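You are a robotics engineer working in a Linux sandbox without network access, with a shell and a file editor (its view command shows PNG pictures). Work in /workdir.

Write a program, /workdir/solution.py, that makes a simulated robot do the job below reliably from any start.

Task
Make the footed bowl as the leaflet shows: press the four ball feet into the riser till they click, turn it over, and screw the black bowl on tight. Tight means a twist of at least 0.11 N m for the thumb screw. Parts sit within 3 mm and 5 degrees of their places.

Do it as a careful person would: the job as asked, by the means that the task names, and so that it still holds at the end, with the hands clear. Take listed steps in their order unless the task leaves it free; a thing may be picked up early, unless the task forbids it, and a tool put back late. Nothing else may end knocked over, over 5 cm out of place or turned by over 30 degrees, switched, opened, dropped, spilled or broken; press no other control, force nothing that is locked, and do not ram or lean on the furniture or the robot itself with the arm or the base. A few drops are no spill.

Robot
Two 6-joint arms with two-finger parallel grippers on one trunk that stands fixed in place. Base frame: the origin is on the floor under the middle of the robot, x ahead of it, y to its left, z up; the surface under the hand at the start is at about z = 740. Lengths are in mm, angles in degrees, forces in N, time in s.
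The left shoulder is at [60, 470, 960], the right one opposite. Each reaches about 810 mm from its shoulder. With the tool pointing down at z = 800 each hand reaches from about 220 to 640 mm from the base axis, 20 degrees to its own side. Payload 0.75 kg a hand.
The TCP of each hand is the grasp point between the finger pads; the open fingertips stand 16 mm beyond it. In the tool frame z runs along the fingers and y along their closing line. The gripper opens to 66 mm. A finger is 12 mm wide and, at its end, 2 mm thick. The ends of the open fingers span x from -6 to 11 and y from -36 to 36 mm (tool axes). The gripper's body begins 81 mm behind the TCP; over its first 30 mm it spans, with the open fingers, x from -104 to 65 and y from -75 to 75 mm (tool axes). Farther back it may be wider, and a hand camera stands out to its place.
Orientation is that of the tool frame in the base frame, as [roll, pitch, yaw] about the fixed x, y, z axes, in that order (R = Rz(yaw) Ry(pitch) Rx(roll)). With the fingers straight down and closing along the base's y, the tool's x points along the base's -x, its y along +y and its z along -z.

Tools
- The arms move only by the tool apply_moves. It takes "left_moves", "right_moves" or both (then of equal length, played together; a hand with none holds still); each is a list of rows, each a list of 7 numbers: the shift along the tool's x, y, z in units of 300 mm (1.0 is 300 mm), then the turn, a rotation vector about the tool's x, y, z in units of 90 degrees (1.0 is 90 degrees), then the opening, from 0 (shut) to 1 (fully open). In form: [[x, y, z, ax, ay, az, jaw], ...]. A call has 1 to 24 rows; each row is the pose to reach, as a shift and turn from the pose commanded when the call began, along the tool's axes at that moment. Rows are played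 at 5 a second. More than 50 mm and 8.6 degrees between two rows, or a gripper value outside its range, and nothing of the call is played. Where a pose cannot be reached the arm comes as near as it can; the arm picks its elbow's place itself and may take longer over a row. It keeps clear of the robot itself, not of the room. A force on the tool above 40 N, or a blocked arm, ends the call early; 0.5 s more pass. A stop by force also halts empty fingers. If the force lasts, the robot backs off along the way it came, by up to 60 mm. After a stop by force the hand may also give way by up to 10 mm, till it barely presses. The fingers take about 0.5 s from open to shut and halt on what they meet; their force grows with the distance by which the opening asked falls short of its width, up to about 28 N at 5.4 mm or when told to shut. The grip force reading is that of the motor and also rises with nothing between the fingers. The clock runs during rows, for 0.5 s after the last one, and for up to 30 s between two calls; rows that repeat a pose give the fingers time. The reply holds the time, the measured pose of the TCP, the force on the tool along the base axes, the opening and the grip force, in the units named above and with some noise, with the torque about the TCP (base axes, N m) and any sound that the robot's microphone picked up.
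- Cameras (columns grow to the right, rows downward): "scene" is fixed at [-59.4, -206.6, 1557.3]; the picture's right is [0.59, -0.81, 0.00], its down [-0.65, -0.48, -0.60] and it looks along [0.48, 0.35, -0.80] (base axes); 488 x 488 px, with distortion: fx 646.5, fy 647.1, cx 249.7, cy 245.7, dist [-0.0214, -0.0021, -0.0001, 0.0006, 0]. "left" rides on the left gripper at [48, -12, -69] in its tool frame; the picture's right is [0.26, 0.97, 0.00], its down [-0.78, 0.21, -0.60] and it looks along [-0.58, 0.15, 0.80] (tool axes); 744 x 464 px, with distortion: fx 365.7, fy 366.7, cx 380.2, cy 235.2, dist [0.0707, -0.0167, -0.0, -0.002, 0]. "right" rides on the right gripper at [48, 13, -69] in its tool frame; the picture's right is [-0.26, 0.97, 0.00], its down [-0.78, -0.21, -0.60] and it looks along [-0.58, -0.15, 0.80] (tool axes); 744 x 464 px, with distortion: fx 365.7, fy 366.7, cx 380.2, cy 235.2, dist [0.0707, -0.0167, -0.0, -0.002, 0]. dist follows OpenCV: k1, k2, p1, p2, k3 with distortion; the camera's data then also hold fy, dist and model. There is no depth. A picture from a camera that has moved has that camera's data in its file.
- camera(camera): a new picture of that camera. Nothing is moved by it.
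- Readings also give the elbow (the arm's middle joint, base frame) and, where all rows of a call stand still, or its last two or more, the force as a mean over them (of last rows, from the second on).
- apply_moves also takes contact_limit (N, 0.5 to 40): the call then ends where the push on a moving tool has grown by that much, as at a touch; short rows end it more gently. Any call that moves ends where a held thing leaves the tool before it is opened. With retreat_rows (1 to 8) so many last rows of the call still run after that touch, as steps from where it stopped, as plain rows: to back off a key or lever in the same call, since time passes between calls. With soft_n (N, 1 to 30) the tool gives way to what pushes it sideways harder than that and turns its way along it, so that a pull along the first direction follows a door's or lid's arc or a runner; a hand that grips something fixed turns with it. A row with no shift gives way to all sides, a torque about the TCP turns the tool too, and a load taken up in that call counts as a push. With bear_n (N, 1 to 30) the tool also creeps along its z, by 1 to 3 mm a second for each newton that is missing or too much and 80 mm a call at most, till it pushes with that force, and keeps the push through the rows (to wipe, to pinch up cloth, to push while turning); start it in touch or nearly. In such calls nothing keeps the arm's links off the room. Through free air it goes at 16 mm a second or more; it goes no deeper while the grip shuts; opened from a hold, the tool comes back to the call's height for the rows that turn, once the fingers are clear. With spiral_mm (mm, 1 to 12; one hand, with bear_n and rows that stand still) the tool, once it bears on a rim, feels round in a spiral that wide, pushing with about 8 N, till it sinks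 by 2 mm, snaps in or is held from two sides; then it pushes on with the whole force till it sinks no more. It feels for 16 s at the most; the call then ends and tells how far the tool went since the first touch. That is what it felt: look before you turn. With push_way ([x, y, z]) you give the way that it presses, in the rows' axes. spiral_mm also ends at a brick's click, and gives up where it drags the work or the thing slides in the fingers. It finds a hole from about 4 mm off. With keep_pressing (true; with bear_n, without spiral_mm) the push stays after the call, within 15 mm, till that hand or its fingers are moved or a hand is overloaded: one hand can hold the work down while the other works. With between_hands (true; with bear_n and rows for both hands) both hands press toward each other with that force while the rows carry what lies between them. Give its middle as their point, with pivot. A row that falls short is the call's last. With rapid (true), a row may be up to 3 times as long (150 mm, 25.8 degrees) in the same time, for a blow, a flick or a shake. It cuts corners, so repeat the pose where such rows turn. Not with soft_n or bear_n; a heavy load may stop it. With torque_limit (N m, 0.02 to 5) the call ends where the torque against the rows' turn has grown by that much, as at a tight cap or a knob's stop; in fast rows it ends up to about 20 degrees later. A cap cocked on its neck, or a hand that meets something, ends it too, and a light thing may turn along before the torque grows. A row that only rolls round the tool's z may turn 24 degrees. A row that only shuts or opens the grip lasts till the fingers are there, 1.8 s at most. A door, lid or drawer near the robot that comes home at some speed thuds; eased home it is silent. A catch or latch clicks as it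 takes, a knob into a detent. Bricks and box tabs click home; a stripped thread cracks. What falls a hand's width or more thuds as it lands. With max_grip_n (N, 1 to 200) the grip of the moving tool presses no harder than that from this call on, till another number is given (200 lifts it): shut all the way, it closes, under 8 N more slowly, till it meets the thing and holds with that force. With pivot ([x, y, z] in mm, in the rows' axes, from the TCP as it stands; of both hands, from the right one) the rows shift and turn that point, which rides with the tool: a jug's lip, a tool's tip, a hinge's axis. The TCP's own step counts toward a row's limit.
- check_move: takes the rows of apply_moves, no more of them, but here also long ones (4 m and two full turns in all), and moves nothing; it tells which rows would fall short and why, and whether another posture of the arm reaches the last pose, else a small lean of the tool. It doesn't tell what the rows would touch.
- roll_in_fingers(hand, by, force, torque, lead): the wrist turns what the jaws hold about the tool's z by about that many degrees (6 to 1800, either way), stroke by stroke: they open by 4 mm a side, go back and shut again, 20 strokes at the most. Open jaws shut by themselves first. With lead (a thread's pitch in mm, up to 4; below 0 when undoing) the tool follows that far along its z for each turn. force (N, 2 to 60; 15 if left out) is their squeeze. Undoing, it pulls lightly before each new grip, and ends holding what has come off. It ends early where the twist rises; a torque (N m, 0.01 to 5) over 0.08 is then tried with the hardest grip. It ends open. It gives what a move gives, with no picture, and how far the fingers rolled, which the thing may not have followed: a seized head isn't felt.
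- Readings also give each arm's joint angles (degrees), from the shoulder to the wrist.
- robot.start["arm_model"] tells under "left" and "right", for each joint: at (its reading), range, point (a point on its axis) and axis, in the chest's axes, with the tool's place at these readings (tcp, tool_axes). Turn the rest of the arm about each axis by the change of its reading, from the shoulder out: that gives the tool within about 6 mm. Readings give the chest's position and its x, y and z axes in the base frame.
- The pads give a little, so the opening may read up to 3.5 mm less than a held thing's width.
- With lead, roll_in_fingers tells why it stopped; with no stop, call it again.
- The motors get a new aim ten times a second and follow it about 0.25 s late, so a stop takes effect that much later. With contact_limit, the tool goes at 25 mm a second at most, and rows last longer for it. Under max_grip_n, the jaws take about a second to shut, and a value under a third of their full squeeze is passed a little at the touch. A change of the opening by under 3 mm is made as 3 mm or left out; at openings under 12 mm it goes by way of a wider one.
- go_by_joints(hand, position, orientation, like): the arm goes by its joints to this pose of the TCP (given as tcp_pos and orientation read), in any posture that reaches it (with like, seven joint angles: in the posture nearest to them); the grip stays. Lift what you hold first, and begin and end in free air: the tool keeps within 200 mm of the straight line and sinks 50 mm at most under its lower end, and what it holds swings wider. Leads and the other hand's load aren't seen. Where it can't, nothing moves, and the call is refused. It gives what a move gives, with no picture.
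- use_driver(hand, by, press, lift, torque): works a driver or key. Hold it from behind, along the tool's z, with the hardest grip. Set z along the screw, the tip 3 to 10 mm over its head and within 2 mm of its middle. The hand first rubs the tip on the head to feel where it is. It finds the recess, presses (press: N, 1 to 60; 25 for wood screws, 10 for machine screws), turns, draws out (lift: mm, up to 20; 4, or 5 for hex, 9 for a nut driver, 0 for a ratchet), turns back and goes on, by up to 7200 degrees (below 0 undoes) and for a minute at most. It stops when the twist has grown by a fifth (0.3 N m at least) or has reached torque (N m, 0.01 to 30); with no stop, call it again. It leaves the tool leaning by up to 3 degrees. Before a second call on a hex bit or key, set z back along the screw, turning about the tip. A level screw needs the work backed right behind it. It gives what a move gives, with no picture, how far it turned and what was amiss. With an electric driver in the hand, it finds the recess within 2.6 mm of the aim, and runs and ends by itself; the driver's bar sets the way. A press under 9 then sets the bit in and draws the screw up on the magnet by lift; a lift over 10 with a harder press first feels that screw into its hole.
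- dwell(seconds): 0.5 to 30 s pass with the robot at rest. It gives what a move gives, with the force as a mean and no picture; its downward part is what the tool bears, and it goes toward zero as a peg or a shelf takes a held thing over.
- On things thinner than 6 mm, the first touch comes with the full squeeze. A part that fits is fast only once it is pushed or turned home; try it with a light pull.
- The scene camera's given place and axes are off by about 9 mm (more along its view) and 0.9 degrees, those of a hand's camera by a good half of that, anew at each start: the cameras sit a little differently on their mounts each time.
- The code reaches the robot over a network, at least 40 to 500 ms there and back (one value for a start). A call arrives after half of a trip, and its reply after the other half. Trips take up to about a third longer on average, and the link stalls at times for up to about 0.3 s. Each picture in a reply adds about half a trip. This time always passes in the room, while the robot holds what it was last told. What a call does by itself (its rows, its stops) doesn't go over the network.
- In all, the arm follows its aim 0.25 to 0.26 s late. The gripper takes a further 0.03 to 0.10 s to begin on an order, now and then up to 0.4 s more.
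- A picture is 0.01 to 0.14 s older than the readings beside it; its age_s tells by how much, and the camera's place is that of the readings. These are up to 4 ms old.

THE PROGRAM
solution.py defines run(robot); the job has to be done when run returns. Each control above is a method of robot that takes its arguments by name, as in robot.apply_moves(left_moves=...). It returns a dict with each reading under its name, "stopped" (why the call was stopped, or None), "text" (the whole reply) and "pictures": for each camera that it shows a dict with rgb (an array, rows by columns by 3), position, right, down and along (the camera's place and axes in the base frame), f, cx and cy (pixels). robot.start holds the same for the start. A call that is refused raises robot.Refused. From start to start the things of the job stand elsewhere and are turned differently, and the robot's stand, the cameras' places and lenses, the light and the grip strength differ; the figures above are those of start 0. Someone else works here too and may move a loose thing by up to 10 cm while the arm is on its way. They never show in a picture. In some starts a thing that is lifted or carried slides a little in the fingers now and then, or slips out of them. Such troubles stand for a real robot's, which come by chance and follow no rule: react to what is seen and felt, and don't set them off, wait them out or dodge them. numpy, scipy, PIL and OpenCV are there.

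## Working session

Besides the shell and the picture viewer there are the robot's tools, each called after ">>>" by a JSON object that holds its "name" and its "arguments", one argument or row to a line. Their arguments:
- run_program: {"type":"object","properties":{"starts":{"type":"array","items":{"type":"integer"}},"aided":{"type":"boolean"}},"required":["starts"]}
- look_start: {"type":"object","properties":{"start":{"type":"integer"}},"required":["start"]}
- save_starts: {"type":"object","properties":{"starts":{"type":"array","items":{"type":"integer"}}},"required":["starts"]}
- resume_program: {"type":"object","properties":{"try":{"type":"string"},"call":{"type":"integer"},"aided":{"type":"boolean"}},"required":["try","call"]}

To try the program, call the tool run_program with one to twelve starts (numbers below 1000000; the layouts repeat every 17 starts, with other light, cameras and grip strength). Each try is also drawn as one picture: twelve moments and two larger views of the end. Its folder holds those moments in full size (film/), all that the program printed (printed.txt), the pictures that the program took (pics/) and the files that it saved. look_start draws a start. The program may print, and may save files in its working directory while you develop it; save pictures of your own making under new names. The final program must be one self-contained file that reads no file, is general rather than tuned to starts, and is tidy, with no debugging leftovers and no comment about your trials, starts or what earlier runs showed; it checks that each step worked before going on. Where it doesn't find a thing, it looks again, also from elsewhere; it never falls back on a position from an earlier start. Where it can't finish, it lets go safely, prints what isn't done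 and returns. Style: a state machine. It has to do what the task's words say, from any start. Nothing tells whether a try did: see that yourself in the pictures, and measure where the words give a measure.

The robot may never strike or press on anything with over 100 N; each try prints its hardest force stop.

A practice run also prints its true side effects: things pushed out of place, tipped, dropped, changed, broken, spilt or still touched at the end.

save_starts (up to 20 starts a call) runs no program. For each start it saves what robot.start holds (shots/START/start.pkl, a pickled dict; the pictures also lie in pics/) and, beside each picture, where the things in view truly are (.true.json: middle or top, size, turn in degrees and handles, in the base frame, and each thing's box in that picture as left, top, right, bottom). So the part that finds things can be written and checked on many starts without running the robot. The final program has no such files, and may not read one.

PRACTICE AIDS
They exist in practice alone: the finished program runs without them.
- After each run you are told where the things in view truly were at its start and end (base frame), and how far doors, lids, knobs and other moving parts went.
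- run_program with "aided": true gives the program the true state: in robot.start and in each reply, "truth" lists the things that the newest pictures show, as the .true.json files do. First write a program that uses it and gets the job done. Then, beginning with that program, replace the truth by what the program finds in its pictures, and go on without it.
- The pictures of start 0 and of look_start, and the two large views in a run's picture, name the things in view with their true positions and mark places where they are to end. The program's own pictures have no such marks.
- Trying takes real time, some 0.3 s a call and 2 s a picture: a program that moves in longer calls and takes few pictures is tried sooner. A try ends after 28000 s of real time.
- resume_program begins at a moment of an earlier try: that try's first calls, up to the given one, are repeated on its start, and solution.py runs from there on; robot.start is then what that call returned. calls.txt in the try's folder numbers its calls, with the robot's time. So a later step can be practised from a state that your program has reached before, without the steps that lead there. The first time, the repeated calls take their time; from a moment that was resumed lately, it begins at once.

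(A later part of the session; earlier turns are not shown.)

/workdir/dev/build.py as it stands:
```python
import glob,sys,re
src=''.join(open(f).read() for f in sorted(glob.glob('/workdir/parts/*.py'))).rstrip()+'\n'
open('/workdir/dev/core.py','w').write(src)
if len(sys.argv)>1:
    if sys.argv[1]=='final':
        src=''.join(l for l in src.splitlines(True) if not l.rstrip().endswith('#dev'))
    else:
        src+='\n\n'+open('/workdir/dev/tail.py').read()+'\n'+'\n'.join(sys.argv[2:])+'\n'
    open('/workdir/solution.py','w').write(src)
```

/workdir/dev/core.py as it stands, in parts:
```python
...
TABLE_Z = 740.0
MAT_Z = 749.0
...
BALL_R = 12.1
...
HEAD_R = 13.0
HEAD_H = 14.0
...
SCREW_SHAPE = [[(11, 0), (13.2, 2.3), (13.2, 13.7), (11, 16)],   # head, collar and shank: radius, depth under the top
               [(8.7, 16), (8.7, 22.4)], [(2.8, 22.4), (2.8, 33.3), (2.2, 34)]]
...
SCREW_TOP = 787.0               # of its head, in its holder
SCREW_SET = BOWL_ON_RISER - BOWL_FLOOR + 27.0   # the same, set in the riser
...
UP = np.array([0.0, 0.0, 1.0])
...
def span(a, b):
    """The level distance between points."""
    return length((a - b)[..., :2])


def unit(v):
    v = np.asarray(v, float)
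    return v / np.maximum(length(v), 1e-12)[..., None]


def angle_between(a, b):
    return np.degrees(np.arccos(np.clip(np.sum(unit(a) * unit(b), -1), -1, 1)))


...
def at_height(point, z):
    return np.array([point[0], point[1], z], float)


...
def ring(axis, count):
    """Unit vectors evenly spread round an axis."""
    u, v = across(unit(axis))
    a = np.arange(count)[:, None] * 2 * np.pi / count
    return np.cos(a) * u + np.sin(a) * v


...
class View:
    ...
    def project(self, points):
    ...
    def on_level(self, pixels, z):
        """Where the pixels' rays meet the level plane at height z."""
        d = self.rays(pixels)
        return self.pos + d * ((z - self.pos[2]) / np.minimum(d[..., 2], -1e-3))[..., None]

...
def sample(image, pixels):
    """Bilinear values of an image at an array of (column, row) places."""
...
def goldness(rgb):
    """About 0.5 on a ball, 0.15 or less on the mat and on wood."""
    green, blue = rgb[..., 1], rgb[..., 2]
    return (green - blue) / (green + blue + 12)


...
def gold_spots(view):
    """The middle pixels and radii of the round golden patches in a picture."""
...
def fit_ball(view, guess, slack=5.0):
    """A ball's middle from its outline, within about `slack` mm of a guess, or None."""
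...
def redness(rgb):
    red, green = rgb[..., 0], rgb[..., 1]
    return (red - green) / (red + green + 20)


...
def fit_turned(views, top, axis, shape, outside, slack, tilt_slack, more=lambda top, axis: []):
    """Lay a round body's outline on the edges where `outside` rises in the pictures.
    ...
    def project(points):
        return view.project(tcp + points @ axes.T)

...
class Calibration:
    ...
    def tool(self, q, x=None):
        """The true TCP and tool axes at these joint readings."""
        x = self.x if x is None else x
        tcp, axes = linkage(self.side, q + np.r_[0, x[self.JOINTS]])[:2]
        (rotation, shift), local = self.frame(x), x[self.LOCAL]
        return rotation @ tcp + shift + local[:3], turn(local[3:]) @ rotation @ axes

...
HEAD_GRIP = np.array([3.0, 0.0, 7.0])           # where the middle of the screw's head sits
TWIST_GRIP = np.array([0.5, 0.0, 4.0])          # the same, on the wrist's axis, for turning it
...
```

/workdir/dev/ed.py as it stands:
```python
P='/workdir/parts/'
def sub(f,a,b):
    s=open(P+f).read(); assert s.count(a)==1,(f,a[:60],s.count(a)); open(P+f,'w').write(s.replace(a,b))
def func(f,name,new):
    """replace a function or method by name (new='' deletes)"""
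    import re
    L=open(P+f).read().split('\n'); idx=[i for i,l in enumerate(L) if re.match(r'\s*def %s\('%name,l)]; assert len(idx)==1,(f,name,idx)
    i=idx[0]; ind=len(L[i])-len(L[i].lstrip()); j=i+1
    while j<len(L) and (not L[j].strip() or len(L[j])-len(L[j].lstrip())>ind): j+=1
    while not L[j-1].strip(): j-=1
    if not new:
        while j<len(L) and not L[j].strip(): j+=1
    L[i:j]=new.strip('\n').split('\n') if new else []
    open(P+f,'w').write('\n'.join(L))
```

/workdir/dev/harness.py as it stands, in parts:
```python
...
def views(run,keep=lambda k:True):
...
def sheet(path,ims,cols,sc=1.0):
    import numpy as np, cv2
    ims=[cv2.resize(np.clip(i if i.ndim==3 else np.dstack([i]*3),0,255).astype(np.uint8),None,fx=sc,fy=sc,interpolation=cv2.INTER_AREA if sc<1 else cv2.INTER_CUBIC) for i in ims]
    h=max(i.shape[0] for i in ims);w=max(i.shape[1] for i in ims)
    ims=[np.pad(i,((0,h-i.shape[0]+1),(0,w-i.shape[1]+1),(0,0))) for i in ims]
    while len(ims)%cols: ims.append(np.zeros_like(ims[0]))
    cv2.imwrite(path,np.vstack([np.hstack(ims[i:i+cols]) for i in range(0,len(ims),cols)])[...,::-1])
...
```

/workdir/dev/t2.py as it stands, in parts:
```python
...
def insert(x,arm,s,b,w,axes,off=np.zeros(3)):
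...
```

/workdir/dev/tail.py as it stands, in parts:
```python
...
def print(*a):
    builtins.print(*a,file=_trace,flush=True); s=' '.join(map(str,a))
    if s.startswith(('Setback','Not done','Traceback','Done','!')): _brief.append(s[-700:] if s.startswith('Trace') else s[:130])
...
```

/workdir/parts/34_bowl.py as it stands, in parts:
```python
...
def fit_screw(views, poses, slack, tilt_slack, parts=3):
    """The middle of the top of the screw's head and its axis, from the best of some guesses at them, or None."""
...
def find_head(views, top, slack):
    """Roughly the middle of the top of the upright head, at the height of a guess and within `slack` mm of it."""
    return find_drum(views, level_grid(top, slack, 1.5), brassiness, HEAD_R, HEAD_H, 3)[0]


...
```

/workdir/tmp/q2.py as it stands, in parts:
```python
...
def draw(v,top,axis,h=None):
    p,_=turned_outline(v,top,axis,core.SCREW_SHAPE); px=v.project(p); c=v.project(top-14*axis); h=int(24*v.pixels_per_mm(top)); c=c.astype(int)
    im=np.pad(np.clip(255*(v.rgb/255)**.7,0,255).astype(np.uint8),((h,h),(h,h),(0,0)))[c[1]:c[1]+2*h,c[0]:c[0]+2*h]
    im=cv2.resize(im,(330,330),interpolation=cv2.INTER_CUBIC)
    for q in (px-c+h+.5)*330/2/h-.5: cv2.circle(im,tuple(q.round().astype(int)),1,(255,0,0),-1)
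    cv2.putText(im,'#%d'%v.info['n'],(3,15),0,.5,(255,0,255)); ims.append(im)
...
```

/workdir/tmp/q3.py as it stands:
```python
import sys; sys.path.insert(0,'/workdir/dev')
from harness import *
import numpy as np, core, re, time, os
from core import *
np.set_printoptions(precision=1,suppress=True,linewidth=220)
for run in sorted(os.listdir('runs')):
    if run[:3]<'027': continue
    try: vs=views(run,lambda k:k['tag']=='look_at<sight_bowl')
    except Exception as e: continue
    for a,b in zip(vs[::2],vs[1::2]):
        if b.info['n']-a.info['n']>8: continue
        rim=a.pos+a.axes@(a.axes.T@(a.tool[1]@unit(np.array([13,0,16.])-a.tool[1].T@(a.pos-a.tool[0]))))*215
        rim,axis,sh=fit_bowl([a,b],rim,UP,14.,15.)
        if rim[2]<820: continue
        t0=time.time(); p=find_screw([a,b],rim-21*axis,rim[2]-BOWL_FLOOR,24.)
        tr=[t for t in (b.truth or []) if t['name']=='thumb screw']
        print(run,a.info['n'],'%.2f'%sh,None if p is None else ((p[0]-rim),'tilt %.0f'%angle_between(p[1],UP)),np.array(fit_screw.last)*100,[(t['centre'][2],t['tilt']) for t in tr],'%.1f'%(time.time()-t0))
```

View /workdir/tmp/a.png

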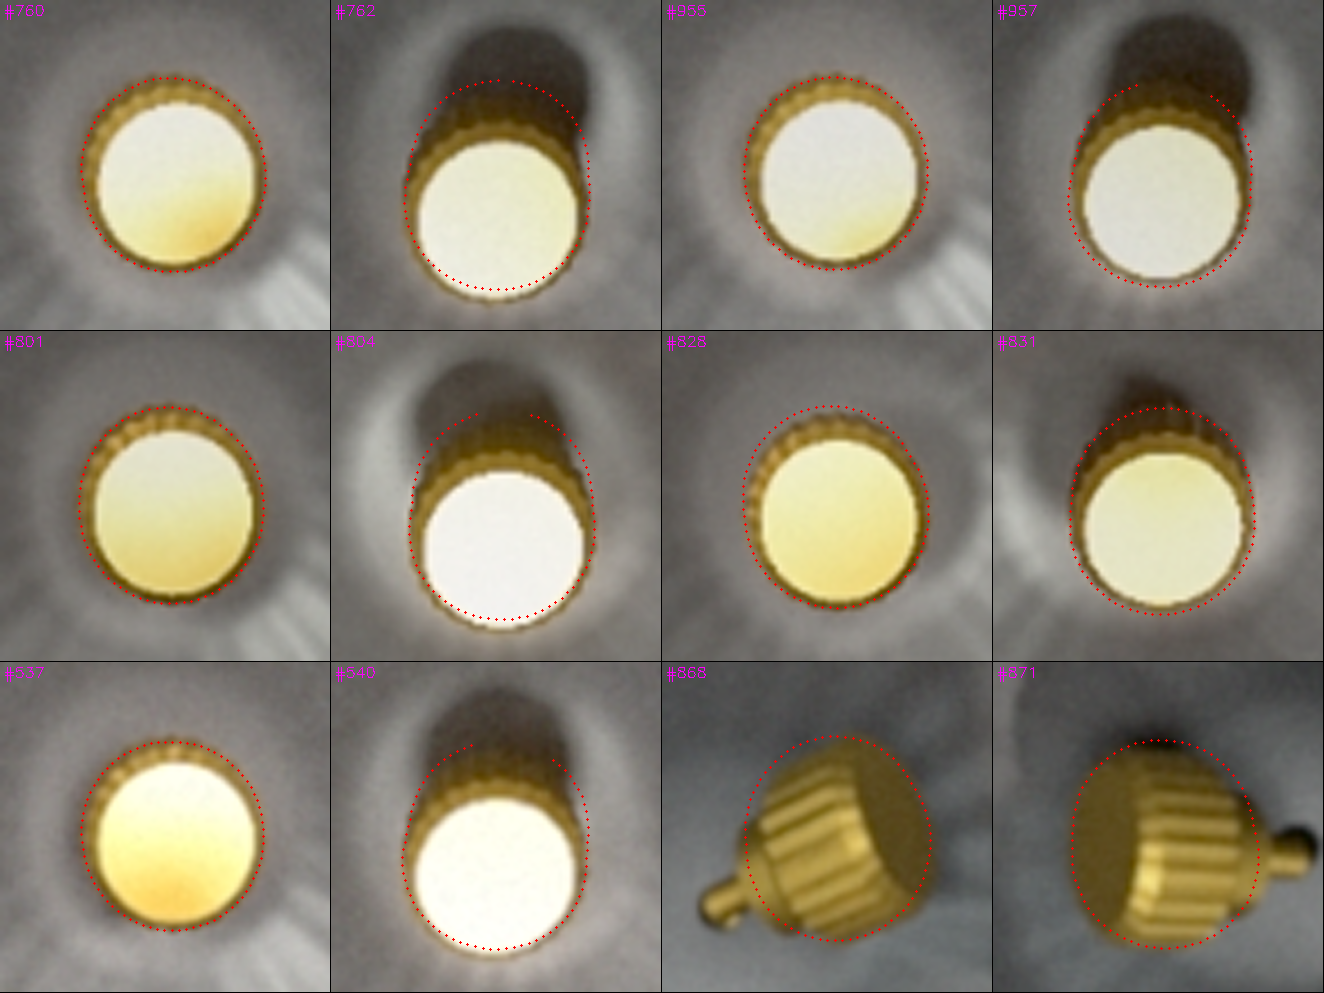

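```bash
cd /workdir; cat > tmp/e1.py <<'E'
import sys; sys.path.insert(0,'/workdir/dev')
from ed import *
B='34_bowl.py'
func(B,'brassiness','''
def brassiness(rgb):
    """About 0.4 on the screw, whether it looks golden or glares."""
    glare = np.clip((rgb[..., 1] - 180) / 30, 0, 1) * np.clip((0.06 - redness(rgb)) / 0.03, 0, 1)
    return np.maximum(np.minimum(goldness(rgb), 0.45), 0.4 * glare)
''')
func(B,'find_screw','''
def find_screw(views, top, floor, slack):
    """The screw's top and axis, or None; it stands with its top near the given one, or lies on the floor there."""
    middle = find_head(views, at_height(top, floor + HEAD_R + HEAD_H / 2), slack) - HEAD_H / 2 * UP
    lying = [(middle + HEAD_H / 2 * axis, axis) for axis in ring(UP, 12)]
    return fit_screw(views, [(find_head(views, top, slack), UP), *lying, (at_height(middle, floor), -UP)], 6.0, 10.0)
''')
E
python3 tmp/e1.py; python3 dev/build.py; python3 tmp/q3.py 2>&1 | sed 's/array//g; s/ \+/ /g' | awk 'NR%2==0 || /030_/' | grep -v '028_start33'
```

```text
028_start22 760 1.00 (([ -0.6, -2.2, -24.9]), 'tilt 17') [79.2 40. ] [(796.0, 180)] 1.2
028_start22 810 1.00 (([ -0.3, 0.6, -40. ]), 'tilt 173') [84.5 40. ] [(796.0, 180)] 1.1
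028_start22 858 0.98 (([ -1.4, -0.9, -24.7]), 'tilt 15') [75.9 40. ] [(796.0, 180)] 1.1
028_start22 906 1.00 (([ -0.9, 1.8, -38.5]), 'tilt 171') [88.8 40. ] [(796.0, 180)] 1.0
028_start22 955 0.99 (([ 1.2, 1.5, -41.3]), 'tilt 171') [72. 40.] [(796.0, 180)] 1.1
028_start22 1006 1.00 (([ 0. , -0.8, -26.7]), 'tilt 13') [71.7 38.4] [(796.0, 180)] 1.1
028_start22 1057 0.98 None [63.6 40. ] [(796.0, 180)] 1.1
028_start22 1105 0.97 (([ -0.5, -1.2, -25.4]), 'tilt 7') [77.5 40. ] [(796.0, 180)] 1.1
028_start28 514 1.00 None [60.7 1.8] [(770.0, 180)] 1.0
028_start28 606 1.00 (([ 0.2, 0.5, -20.1]), 'tilt 8') [80.6 40. ] [(802.0, 180)] 1.0
028_start28 801 1.00 (([ -0.1, -0.3, -25.3]), 'tilt 12') [86.2 40. ] [(796.0, 180)] 1.1
028_start28 855 1.00 (([ -0.6, -1.3, -37.2]), 'tilt 158') [79.4 40. ] [(796.0, 180)] 1.1
028_start28 907 1.00 (([ 0.4, 0.1, -26. ]), 'tilt 6') [81.2 40. ] [(796.0, 180)] 1.1
028_start28 959 1.00 (([ 0.5, 0.3, -26.4]), 'tilt 6') [80. 40.] [(796.0, 180)] 1.1
030_start20 372 0.99 None [13.6 0. ] [(770.0, 180)] 0.9
030_start20 451 1.00 (([-16.8, -15.2, -32.4]), 'tilt 89') [93.3 35. ] [(804.0, 90)] 1.0
030_start3 333 0.97 None [60.7 1.4] [(770.0, 180)] 1.0
030_start3 537 0.98 (([ -1.9, -0.4, -24.8]), 'tilt 13') [80.1 40. ] [(796.0, 180)] 1.1
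030_start33 646 0.86 None [49.5 0.1] [(770.0, 180)] 1.0
030_start33 778 0.86 None [51.5 0.2] [(770.0, 180)] 1.0
030_start33 868 0.86 (([-15.5, 24.8, -29. ]), 'tilt 64') [88.4 45. ] [(801.0, 119)] 0.9
030_start33 899 0.87 (([-15.4, 24.8, -28.5]), 'tilt 63') [89.3 45. ] [(801.0, 119)] 0.9
030_start33 926 0.87 (([-15.4, 24.6, -28.4]), 'tilt 63') [83.3 45. ] [(801.0, 119)] 1.0
030_start33 954 0.86 (([-15.5, 24.8, -28.8]), 'tilt 64') [87.5 45. ] [(801.0, 119)] 1.0
030_start33 985 0.91 (([-15.3, 24.8, -28.6]), 'tilt 63') [87.2 45. ] [(801.0, 119)] 0.9
030_start33 1012 0.86 (([-15.4, 24.9, -28.8]), 'tilt 64') [88.5 45. ] [(801.0, 119)] 0.9
030_start33 1040 0.88 (([-14.9, 24.5, -27.8]), 'tilt 65') [87.5 45. ] [(801.0, 119)] 0.9
030_start9 655 0.91 None [38.9 0.1] [(770.0, 180)] 0.8
030_start9 855 0.99 None [66. 40.] [(796.0, 180)] 1.1
```

```bash
cd /workdir; cat > tmp/q5.py <<'E'
import sys; sys.path.insert(0,'/workdir/dev')
from harness import *
import numpy as np, core, re, time, os
from core import *
np.set_printoptions(precision=1,suppress=True,linewidth=220)
for run in sorted(os.listdir('runs')):
    if run[:3]<'026': continue
    try: vs=views(run,lambda k:k['tag'].startswith('sight_head'))
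    except Exception as e: continue
    out=[]
    for v in vs[:14]:
        tcp,ax=v.tool; tr=[t['centre'][2] for t in (v.truth or []) if t['name']=='thumb screw']
        hold='take' in v.tag; z=SCREW_TOP if hold else SCREW_SET-3
        g=tcp+ax@(HEAD_GRIP if hold else TWIST_GRIP); top=find_head([v],at_height(g,z),14.)
        p=fit_screw([v],[(top,UP)],np.array([4,4,.3 if hold else 2.]),0.1,2)
        out.append('%s%d:%s/%s s%.0f'%('H' if hold else 'T',g[2]-z,'--' if p is None else '%.1f'%(p[0][2]-800),'%.0f'%(tr[0]+16.5-800) if tr else '',fit_screw.last[0]*100))
    if out: print(run,' '.join(out))
E
python3 tmp/q5.py
```

```text
028_start22 H45:-14.8/-14 s84 H7:-13.0/-14 s92 T45:16.2/18 s100 T13:17.3/18 s95 T-5:17.6/18 s90 T-2:16.5/16 s92 T-6:16.0/16 s94 T-5:15.2/16 s94 T-7:14.5/14 s89 T-5:13.4/14 s94 T-10:13.0/12 s93 T-9:12.2/12 s93 T44:11.0/12 s100 T9:11.6/12 s96
028_start28 H44:-14.4/-14 s99 H8:-13.6/-14 s98 T41:16.7/18 s98 T14:17.4/18 s99 T-5:17.0/18 s95 T-4:16.6/16 s96 T-5:15.7/16 s94 T-6:15.1/16 s96 T-7:14.3/14 s92 T-5:13.4/14 s94 T-7:12.6/12 s95 T-9:11.8/12 s94
030_start20 H47:--/-14 s63 H7:-12.9/-14 s88 T42:--/20 s51 T6:--/20 s42
030_start3 H47:--/-14 s68 H8:-14.0/-14 s75 T45:16.2/18 s100 T14:17.4/18 s98 T-7:17.9/18 s81 T-4:17.1/16 s88 T-5:16.1/16 s88 T-6:15.2/16 s83 T-7:14.8/14 s83 T-5:13.9/14 s89 T-8:13.4/12 s82 T-9:12.8/12 s85
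030_start33 H48:-14.6/-14 s97 H6:-13.6/-14 s96 H47:-14.6/-14 s99 H6:-13.6/-14 s96 T46:--/18 s37
030_start9 H42:-14.0/-14 s96 H9:-13.5/-14 s98 T47:16.9/18 s100 T16:18.0/18 s96 T-6:18.9/18 s84 T-2:18.0/16 s79 T-2:16.8/16 s86 T-7:16.5/16 s83 T-2:15.0/14 s90 T-8:14.6/14 s86 T-4:13.6/12 s89 T-10:13.5/12 s86
```

```bash
cd /workdir; cat > tmp/q6.py <<'E'
import sys; sys.path.insert(0,'/workdir/dev'); sys.path.insert(0,'/workdir/tmp')
from q2 import *
import q2
for run in ('030_start20','030_start3','028_start22'):
    for v in views(run,lambda k:k['tag']=='sight_head<take_screw')[:2]:
        tcp,ax=v.tool; top=find_head([v],at_height(tcp+ax@HEAD_GRIP,SCREW_TOP),14.)
        top,a,sh=fit_turned([v],top,UP,SCREW_SHAPE[:2],lambda v:-brassiness(v.soft),np.array([4,4,.3]),.1); print(top,sh)
        draw(v,top,a); r=v.rgb; v.rgb=np.dstack([brassiness(v.soft).clip(0)*500]*3); draw(v,top,a); v.rgb=r
sheet('tmp/a.png',ims,4,1)
E
python3 tmp/q6.py
```

```text
[480.5  21.3 784.9] 0.6285714285714286
[480.1  22.7 787.1] 0.875
[480.3  42.  786.9] 0.6753246753246753
[480.3  41.8 786. ] 0.7528089887640449
[420.5  41.5 785.2] 0.8375
[420.2  42.7 787. ] 0.9204545454545454
```

View /workdir/tmp/a.png

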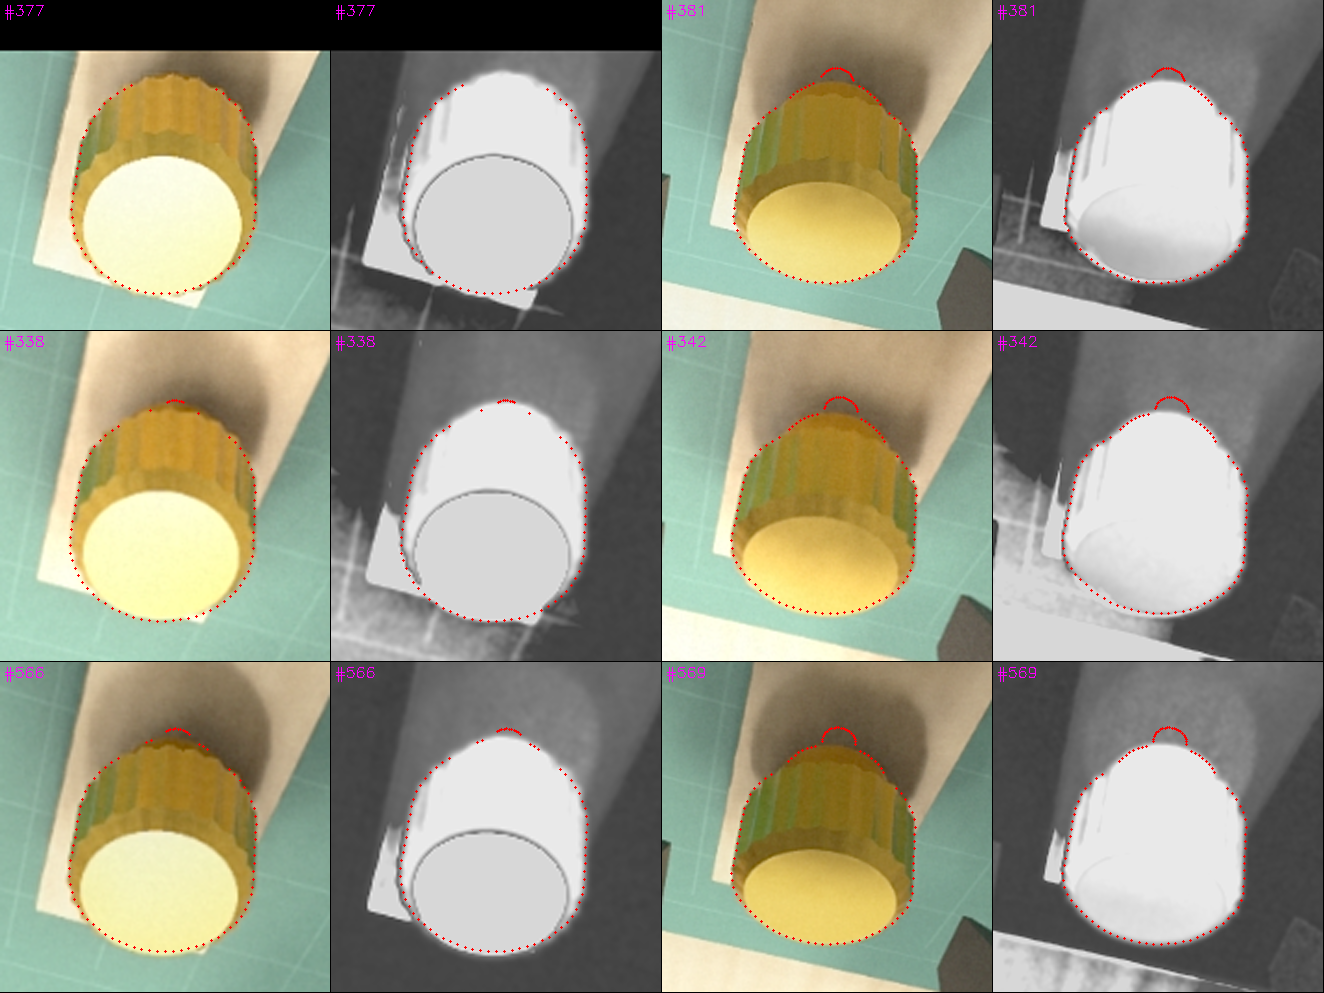

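```bash
cd /workdir; cat > tmp/e1.py <<'E'
import sys; sys.path.insert(0,'/workdir/dev')
from ed import *
B='34_bowl.py'
func(B,'brassiness','''
def brassiness(rgb):
    """About 0.4 on the screw, whether it looks golden or glares."""
    glare = np.clip((rgb[..., :2].min(-1) - 205) / 35, 0, 1)
    return np.maximum(np.minimum(goldness(rgb), 0.45), 0.35 * glare)


def has_head(views, middle):
    """Whether the pictures show something golden or bright where the middle of the screw's head should be."""
    colours = np.array([sample(view.soft, view.project(middle + 7 * ring(middle - view.pos, 16))) for view in views])
    return bool(np.median(colours[..., 0] / 255 + 2 * goldness(colours), 1).mean() > 0.7)
''')
func(B,'fit_screw','''
def fit_screw(views, poses, slack, tilt_slack, parts=3):
    """The middle of the top of the screw's head and its axis, from the best of some guesses at them, or None."""
    fits = [fit_turned(views, top, axis, SCREW_SHAPE[:parts], lambda view: -brassiness(view.soft), slack, tilt_slack)
            for top, axis in poses]
    top, axis, share = max(fits, key=lambda fit: fit[2])
    fit_screw.last = share, has_head(views, top - HEAD_H / 2 * axis)  #dev
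    return (top, axis) if share > 0.68 and has_head(views, top - HEAD_H / 2 * axis) else None
''')
E
python3 tmp/e1.py; python3 dev/build.py; python3 tmp/q5.py; cat > tmp/q7.py <<'E'
import sys; sys.path.insert(0,'/workdir/dev')
from harness import *
import numpy as np, core, re, time, os
from core import *
np.set_printoptions(precision=1,suppress=True,linewidth=220)
for run in sorted(os.listdir('runs')):
    if run[:3]<'030': continue
    try: vs=views(run,lambda k:k['tag']=='look_at<take_foot')
    except Exception as e: continue
    out=[]
    for a,b in zip(vs,vs[1:]):
        if b.info['n']-a.info['n']>4 or a.side!=b.side: continue
        c=a.pos+(a.tool[1]@unit(np.array([13,0,16.])-a.tool[1].T@(a.pos-a.tool[0])))*165
        fl=MAT_Z if c[2]>756 else TABLE_Z
        p=find_screw([a,b],at_height(c,SCREW_TOP),fl,20.)
        q=[]
        for v in (a,b):
            sp=min([v.on_level(px,fl+BALL_R) for px,_ in gold_spots(v)],key=lambda p:span(p,c),default=c); s=fit_ball(v,sp)
            q.append(None if s is None else v.on_level(v.project(s),fl+BALL_R))
        out.append('#%d:%.0f%s d%s'%(a.info['n'],fit_screw.last[0]*100,'' if p is None else '(t%.0f z%.0f)'%(angle_between(p[1],UP),p[0][2]),'-' if q[0] is None or q[1] is None else '%.1f'%span(*q)))
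    print(run,' '.join(out))
E
python3 tmp/q7.py
```

```text
028_start22 H45:-14.9/-14 s91 H7:-13.0/-14 s92 T45:16.2/18 s100 T13:17.3/18 s95 T-5:17.6/18 s90 T-2:16.5/16 s92 T-6:16.0/16 s94 T-5:15.2/16 s94 T-7:14.5/14 s89 T-5:13.4/14 s94 T-10:13.0/12 s93 T-9:12.2/12 s93 T44:11.0/12 s100 T9:11.6/12 s96
028_start28 H44:-14.5/-14 s99 H8:-13.6/-14 s98 T41:16.7/18 s98 T14:17.4/18 s99 T-5:17.0/18 s95 T-4:16.6/16 s96 T-5:15.7/16 s94 T-6:15.1/16 s96 T-7:14.3/14 s92 T-5:13.4/14 s94 T-7:12.6/12 s95 T-9:11.8/12 s94
030_start20 H47:-15.1/-14 s71 H7:-13.0/-14 s92 T42:--/20 s51 T6:--/20 s42
030_start3 H47:-14.5/-14 s87 H8:-13.3/-14 s93 T45:16.2/18 s100 T14:17.4/18 s98 T-7:17.9/18 s81 T-4:17.1/16 s88 T-5:16.1/16 s88 T-6:15.2/16 s83 T-7:14.8/14 s83 T-5:13.9/14 s89 T-8:13.4/12 s82 T-9:12.8/12 s85
030_start33 H48:-14.6/-14 s97 H6:-13.6/-14 s96 H47:-14.5/-14 s99 H6:-13.6/-14 s97 T46:--/18 s37
030_start9 H42:-13.9/-14 s98 H9:-13.5/-14 s98 T47:16.9/18 s100 T16:18.0/18 s96 T-6:18.9/18 s84 T-2:18.0/16 s79 T-2:16.8/16 s86 T-7:16.5/16 s83 T-2:15.0/14 s90 T-8:14.6/14 s86 T-4:13.6/12 s89 T-10:13.5/12 s86
030_start14 #46:33 d5.3 #66:34 d5.4 #110:30 d5.5 #148:33 d11.1 #171:35 d5.7 #220:45 d6.9
030_start20 #41:32 d0.0 #114:33 d0.2 #134:37 d0.1 #191:34 d0.2 #213:34 d0.8 #253:40 d5.5 #275:35 d0.4
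030_start3 #43:37 d0.4 #80:29 d0.1 #102:32 d0.2 #144:31 d0.1 #167:35 d0.5 #205:39 d0.3 #228:39 d0.5
030_start33 #43:37 d0.6 #65:43 d0.3 #105:36 d0.3 #150:36 d0.2 #260:45 d12.1 #281:32 d0.2 #352:40 d0.1 #373:29 d0.4 #506:48 d0.3 #527:44 d0.5 #546:32 d0.1
030_start5 #41:45 d- #70:34 d0.2 #92:33 d0.1 #172:82(t7 z787) d16.7 #201:33 d1.3 #224:34 d0.3 #265:27 d1.5 #288:40 d0.1 #330:33 d0.1 #359:39 d- #388:84(t7 z787) d16.7 #424:82(t8 z787) d- #456:44 d- #485:81(t6 z786) d16.7 #524:39 d- #553:28 d-
030_start9 #43:40 d0.3 #87:38 d0.9 #111:37 d0.1 #158:36 d0.4 #182:30 d0.6 #269:38 d0.2 #292:40 d0.3 #464:34 d0.3 #510:32 d0.7 #553:28 d0.4
```

```bash
cd /workdir; cat > tmp/q8.py <<'E'
import sys; sys.path.insert(0,'/workdir/dev')
from harness import *
import numpy as np, core, re, time, os
from core import *
np.set_printoptions(precision=1,suppress=True,linewidth=220)
for run in ('030_start14','030_start33'):
    vs=views(run,lambda k:k['tag']=='look_at<take_foot')
    for a,b in zip(vs,vs[1:]):
        if b.info['n']-a.info['n']>4 or a.side!=b.side: continue
        c=a.pos+(a.tool[1]@unit(np.array([13,0,16.])-a.tool[1].T@(a.pos-a.tool[0])))*165
        q=[]
        for v in (a,b):
            sp=min([v.on_level(px,761) for px,_ in gold_spots(v)],key=lambda p:span(p,c),default=c); q.append(fit_ball(v,sp))
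        A=sum(np.eye(3)-np.outer(d,d) for d in [unit(s-v.pos) for s,v in zip(q,(a,b))]); B=sum((np.eye(3)-np.outer(d,d))@v.pos for d,v in [(unit(s-v.pos),v) for s,v in zip(q,(a,b))])
        print(run,a.info['n'],a.side,c,*q,np.linalg.solve(A,B),a.on_grid,b.on_grid)
E
python3 tmp/q8.py
```

```text
030_start14 46 left [299.  187.  754.3] [300.2 186.7 763.8] [301.2 187.8 762.5] [300.8 187.1 760.6] True True
030_start14 66 left [277.9 200.5 754.2] [278.9 199.  760.1] [278.6 198.9 761.7] [278.9 199.2 760.8] True True
030_start14 110 left [423.8 137.  752.6] [426.7 137.6 764.2] [425.  136.7 763.5] [426.1 137.1 760.8] True True
030_start14 148 left [529.2  20.5 755. ] [533.   23.8 760.2] [535.   23.6 759.9] [533.1  23.8 761.6] True True
030_start14 171 left [488.2 165.5 755.7] [494.2 162.3 762.3] [493.7 163.6 764.2] [494.1 162.5 761.4] True True
030_start14 220 right [ 518.3 -120.4  766.2] [ 518.2 -119.3  755.5] [ 517.8 -120.   751.6] [ 517.7 -119.9  751.8] False False
030_start33 43 left [308.3 234.3 761.5] [310.9 234.9 759.2] [312.6 235.8 765.1] [310.5 235.5 760.9] True True
030_start33 65 left [310.1 232.6 761.8] [310.8 227.2 764.6] [308.9 228.  764.6] [310.2 227.7 761.6] True True
030_start33 105 right [ 418.1 -109.4  759.5] [ 415.7 -107.9  764.2] [ 416.2 -108.8  761.5] [ 416.3 -108.4  760.9] True True
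030_start33 150 left [318.8 108.2 758.3] [320.4 111.6 764.6] [320.4 110.1 763.1] [320.5 110.9 761.4] True True
030_start33 260 left [385.3  39.7 776.1] [385.5  35.1 783.4] [384.9  34.3 777.9] [384.4  34.9 779.5] True True
030_start33 281 left [314.5  22.9 756.9] [310.5  20.1 763.9] [310.3  22.  764.1] [310.6  20.7 761.4] True True
030_start33 352 right [548.  -16.2 763.7] [550.8 -15.3 758.6] [551.  -14.7 760.4] [550.9 -15.6 761.2] True True
030_start33 373 left [313.4  19.2 758.2] [304.7  14.3 764.6] [306.5  15.4 765. ] [305.2  14.6 761.6] True True
030_start33 506 right [ 268.  -298.4  754.1] [ 263.7 -298.8  754.3] [ 264.5 -299.1  752.5] [ 264.3 -299.1  752.2] True True
030_start33 527 left [277.7 -11.8 764.9] [282.1  -8.5 764.4] [282.7  -8.6 758.9] [282.1  -9.3 760.8] True True
030_start33 546 left [314.1  51.3 764.5] [309.2  48.5 764.1] [308.4  50.3 764.4] [309.1  49.1 761.2] True True
```

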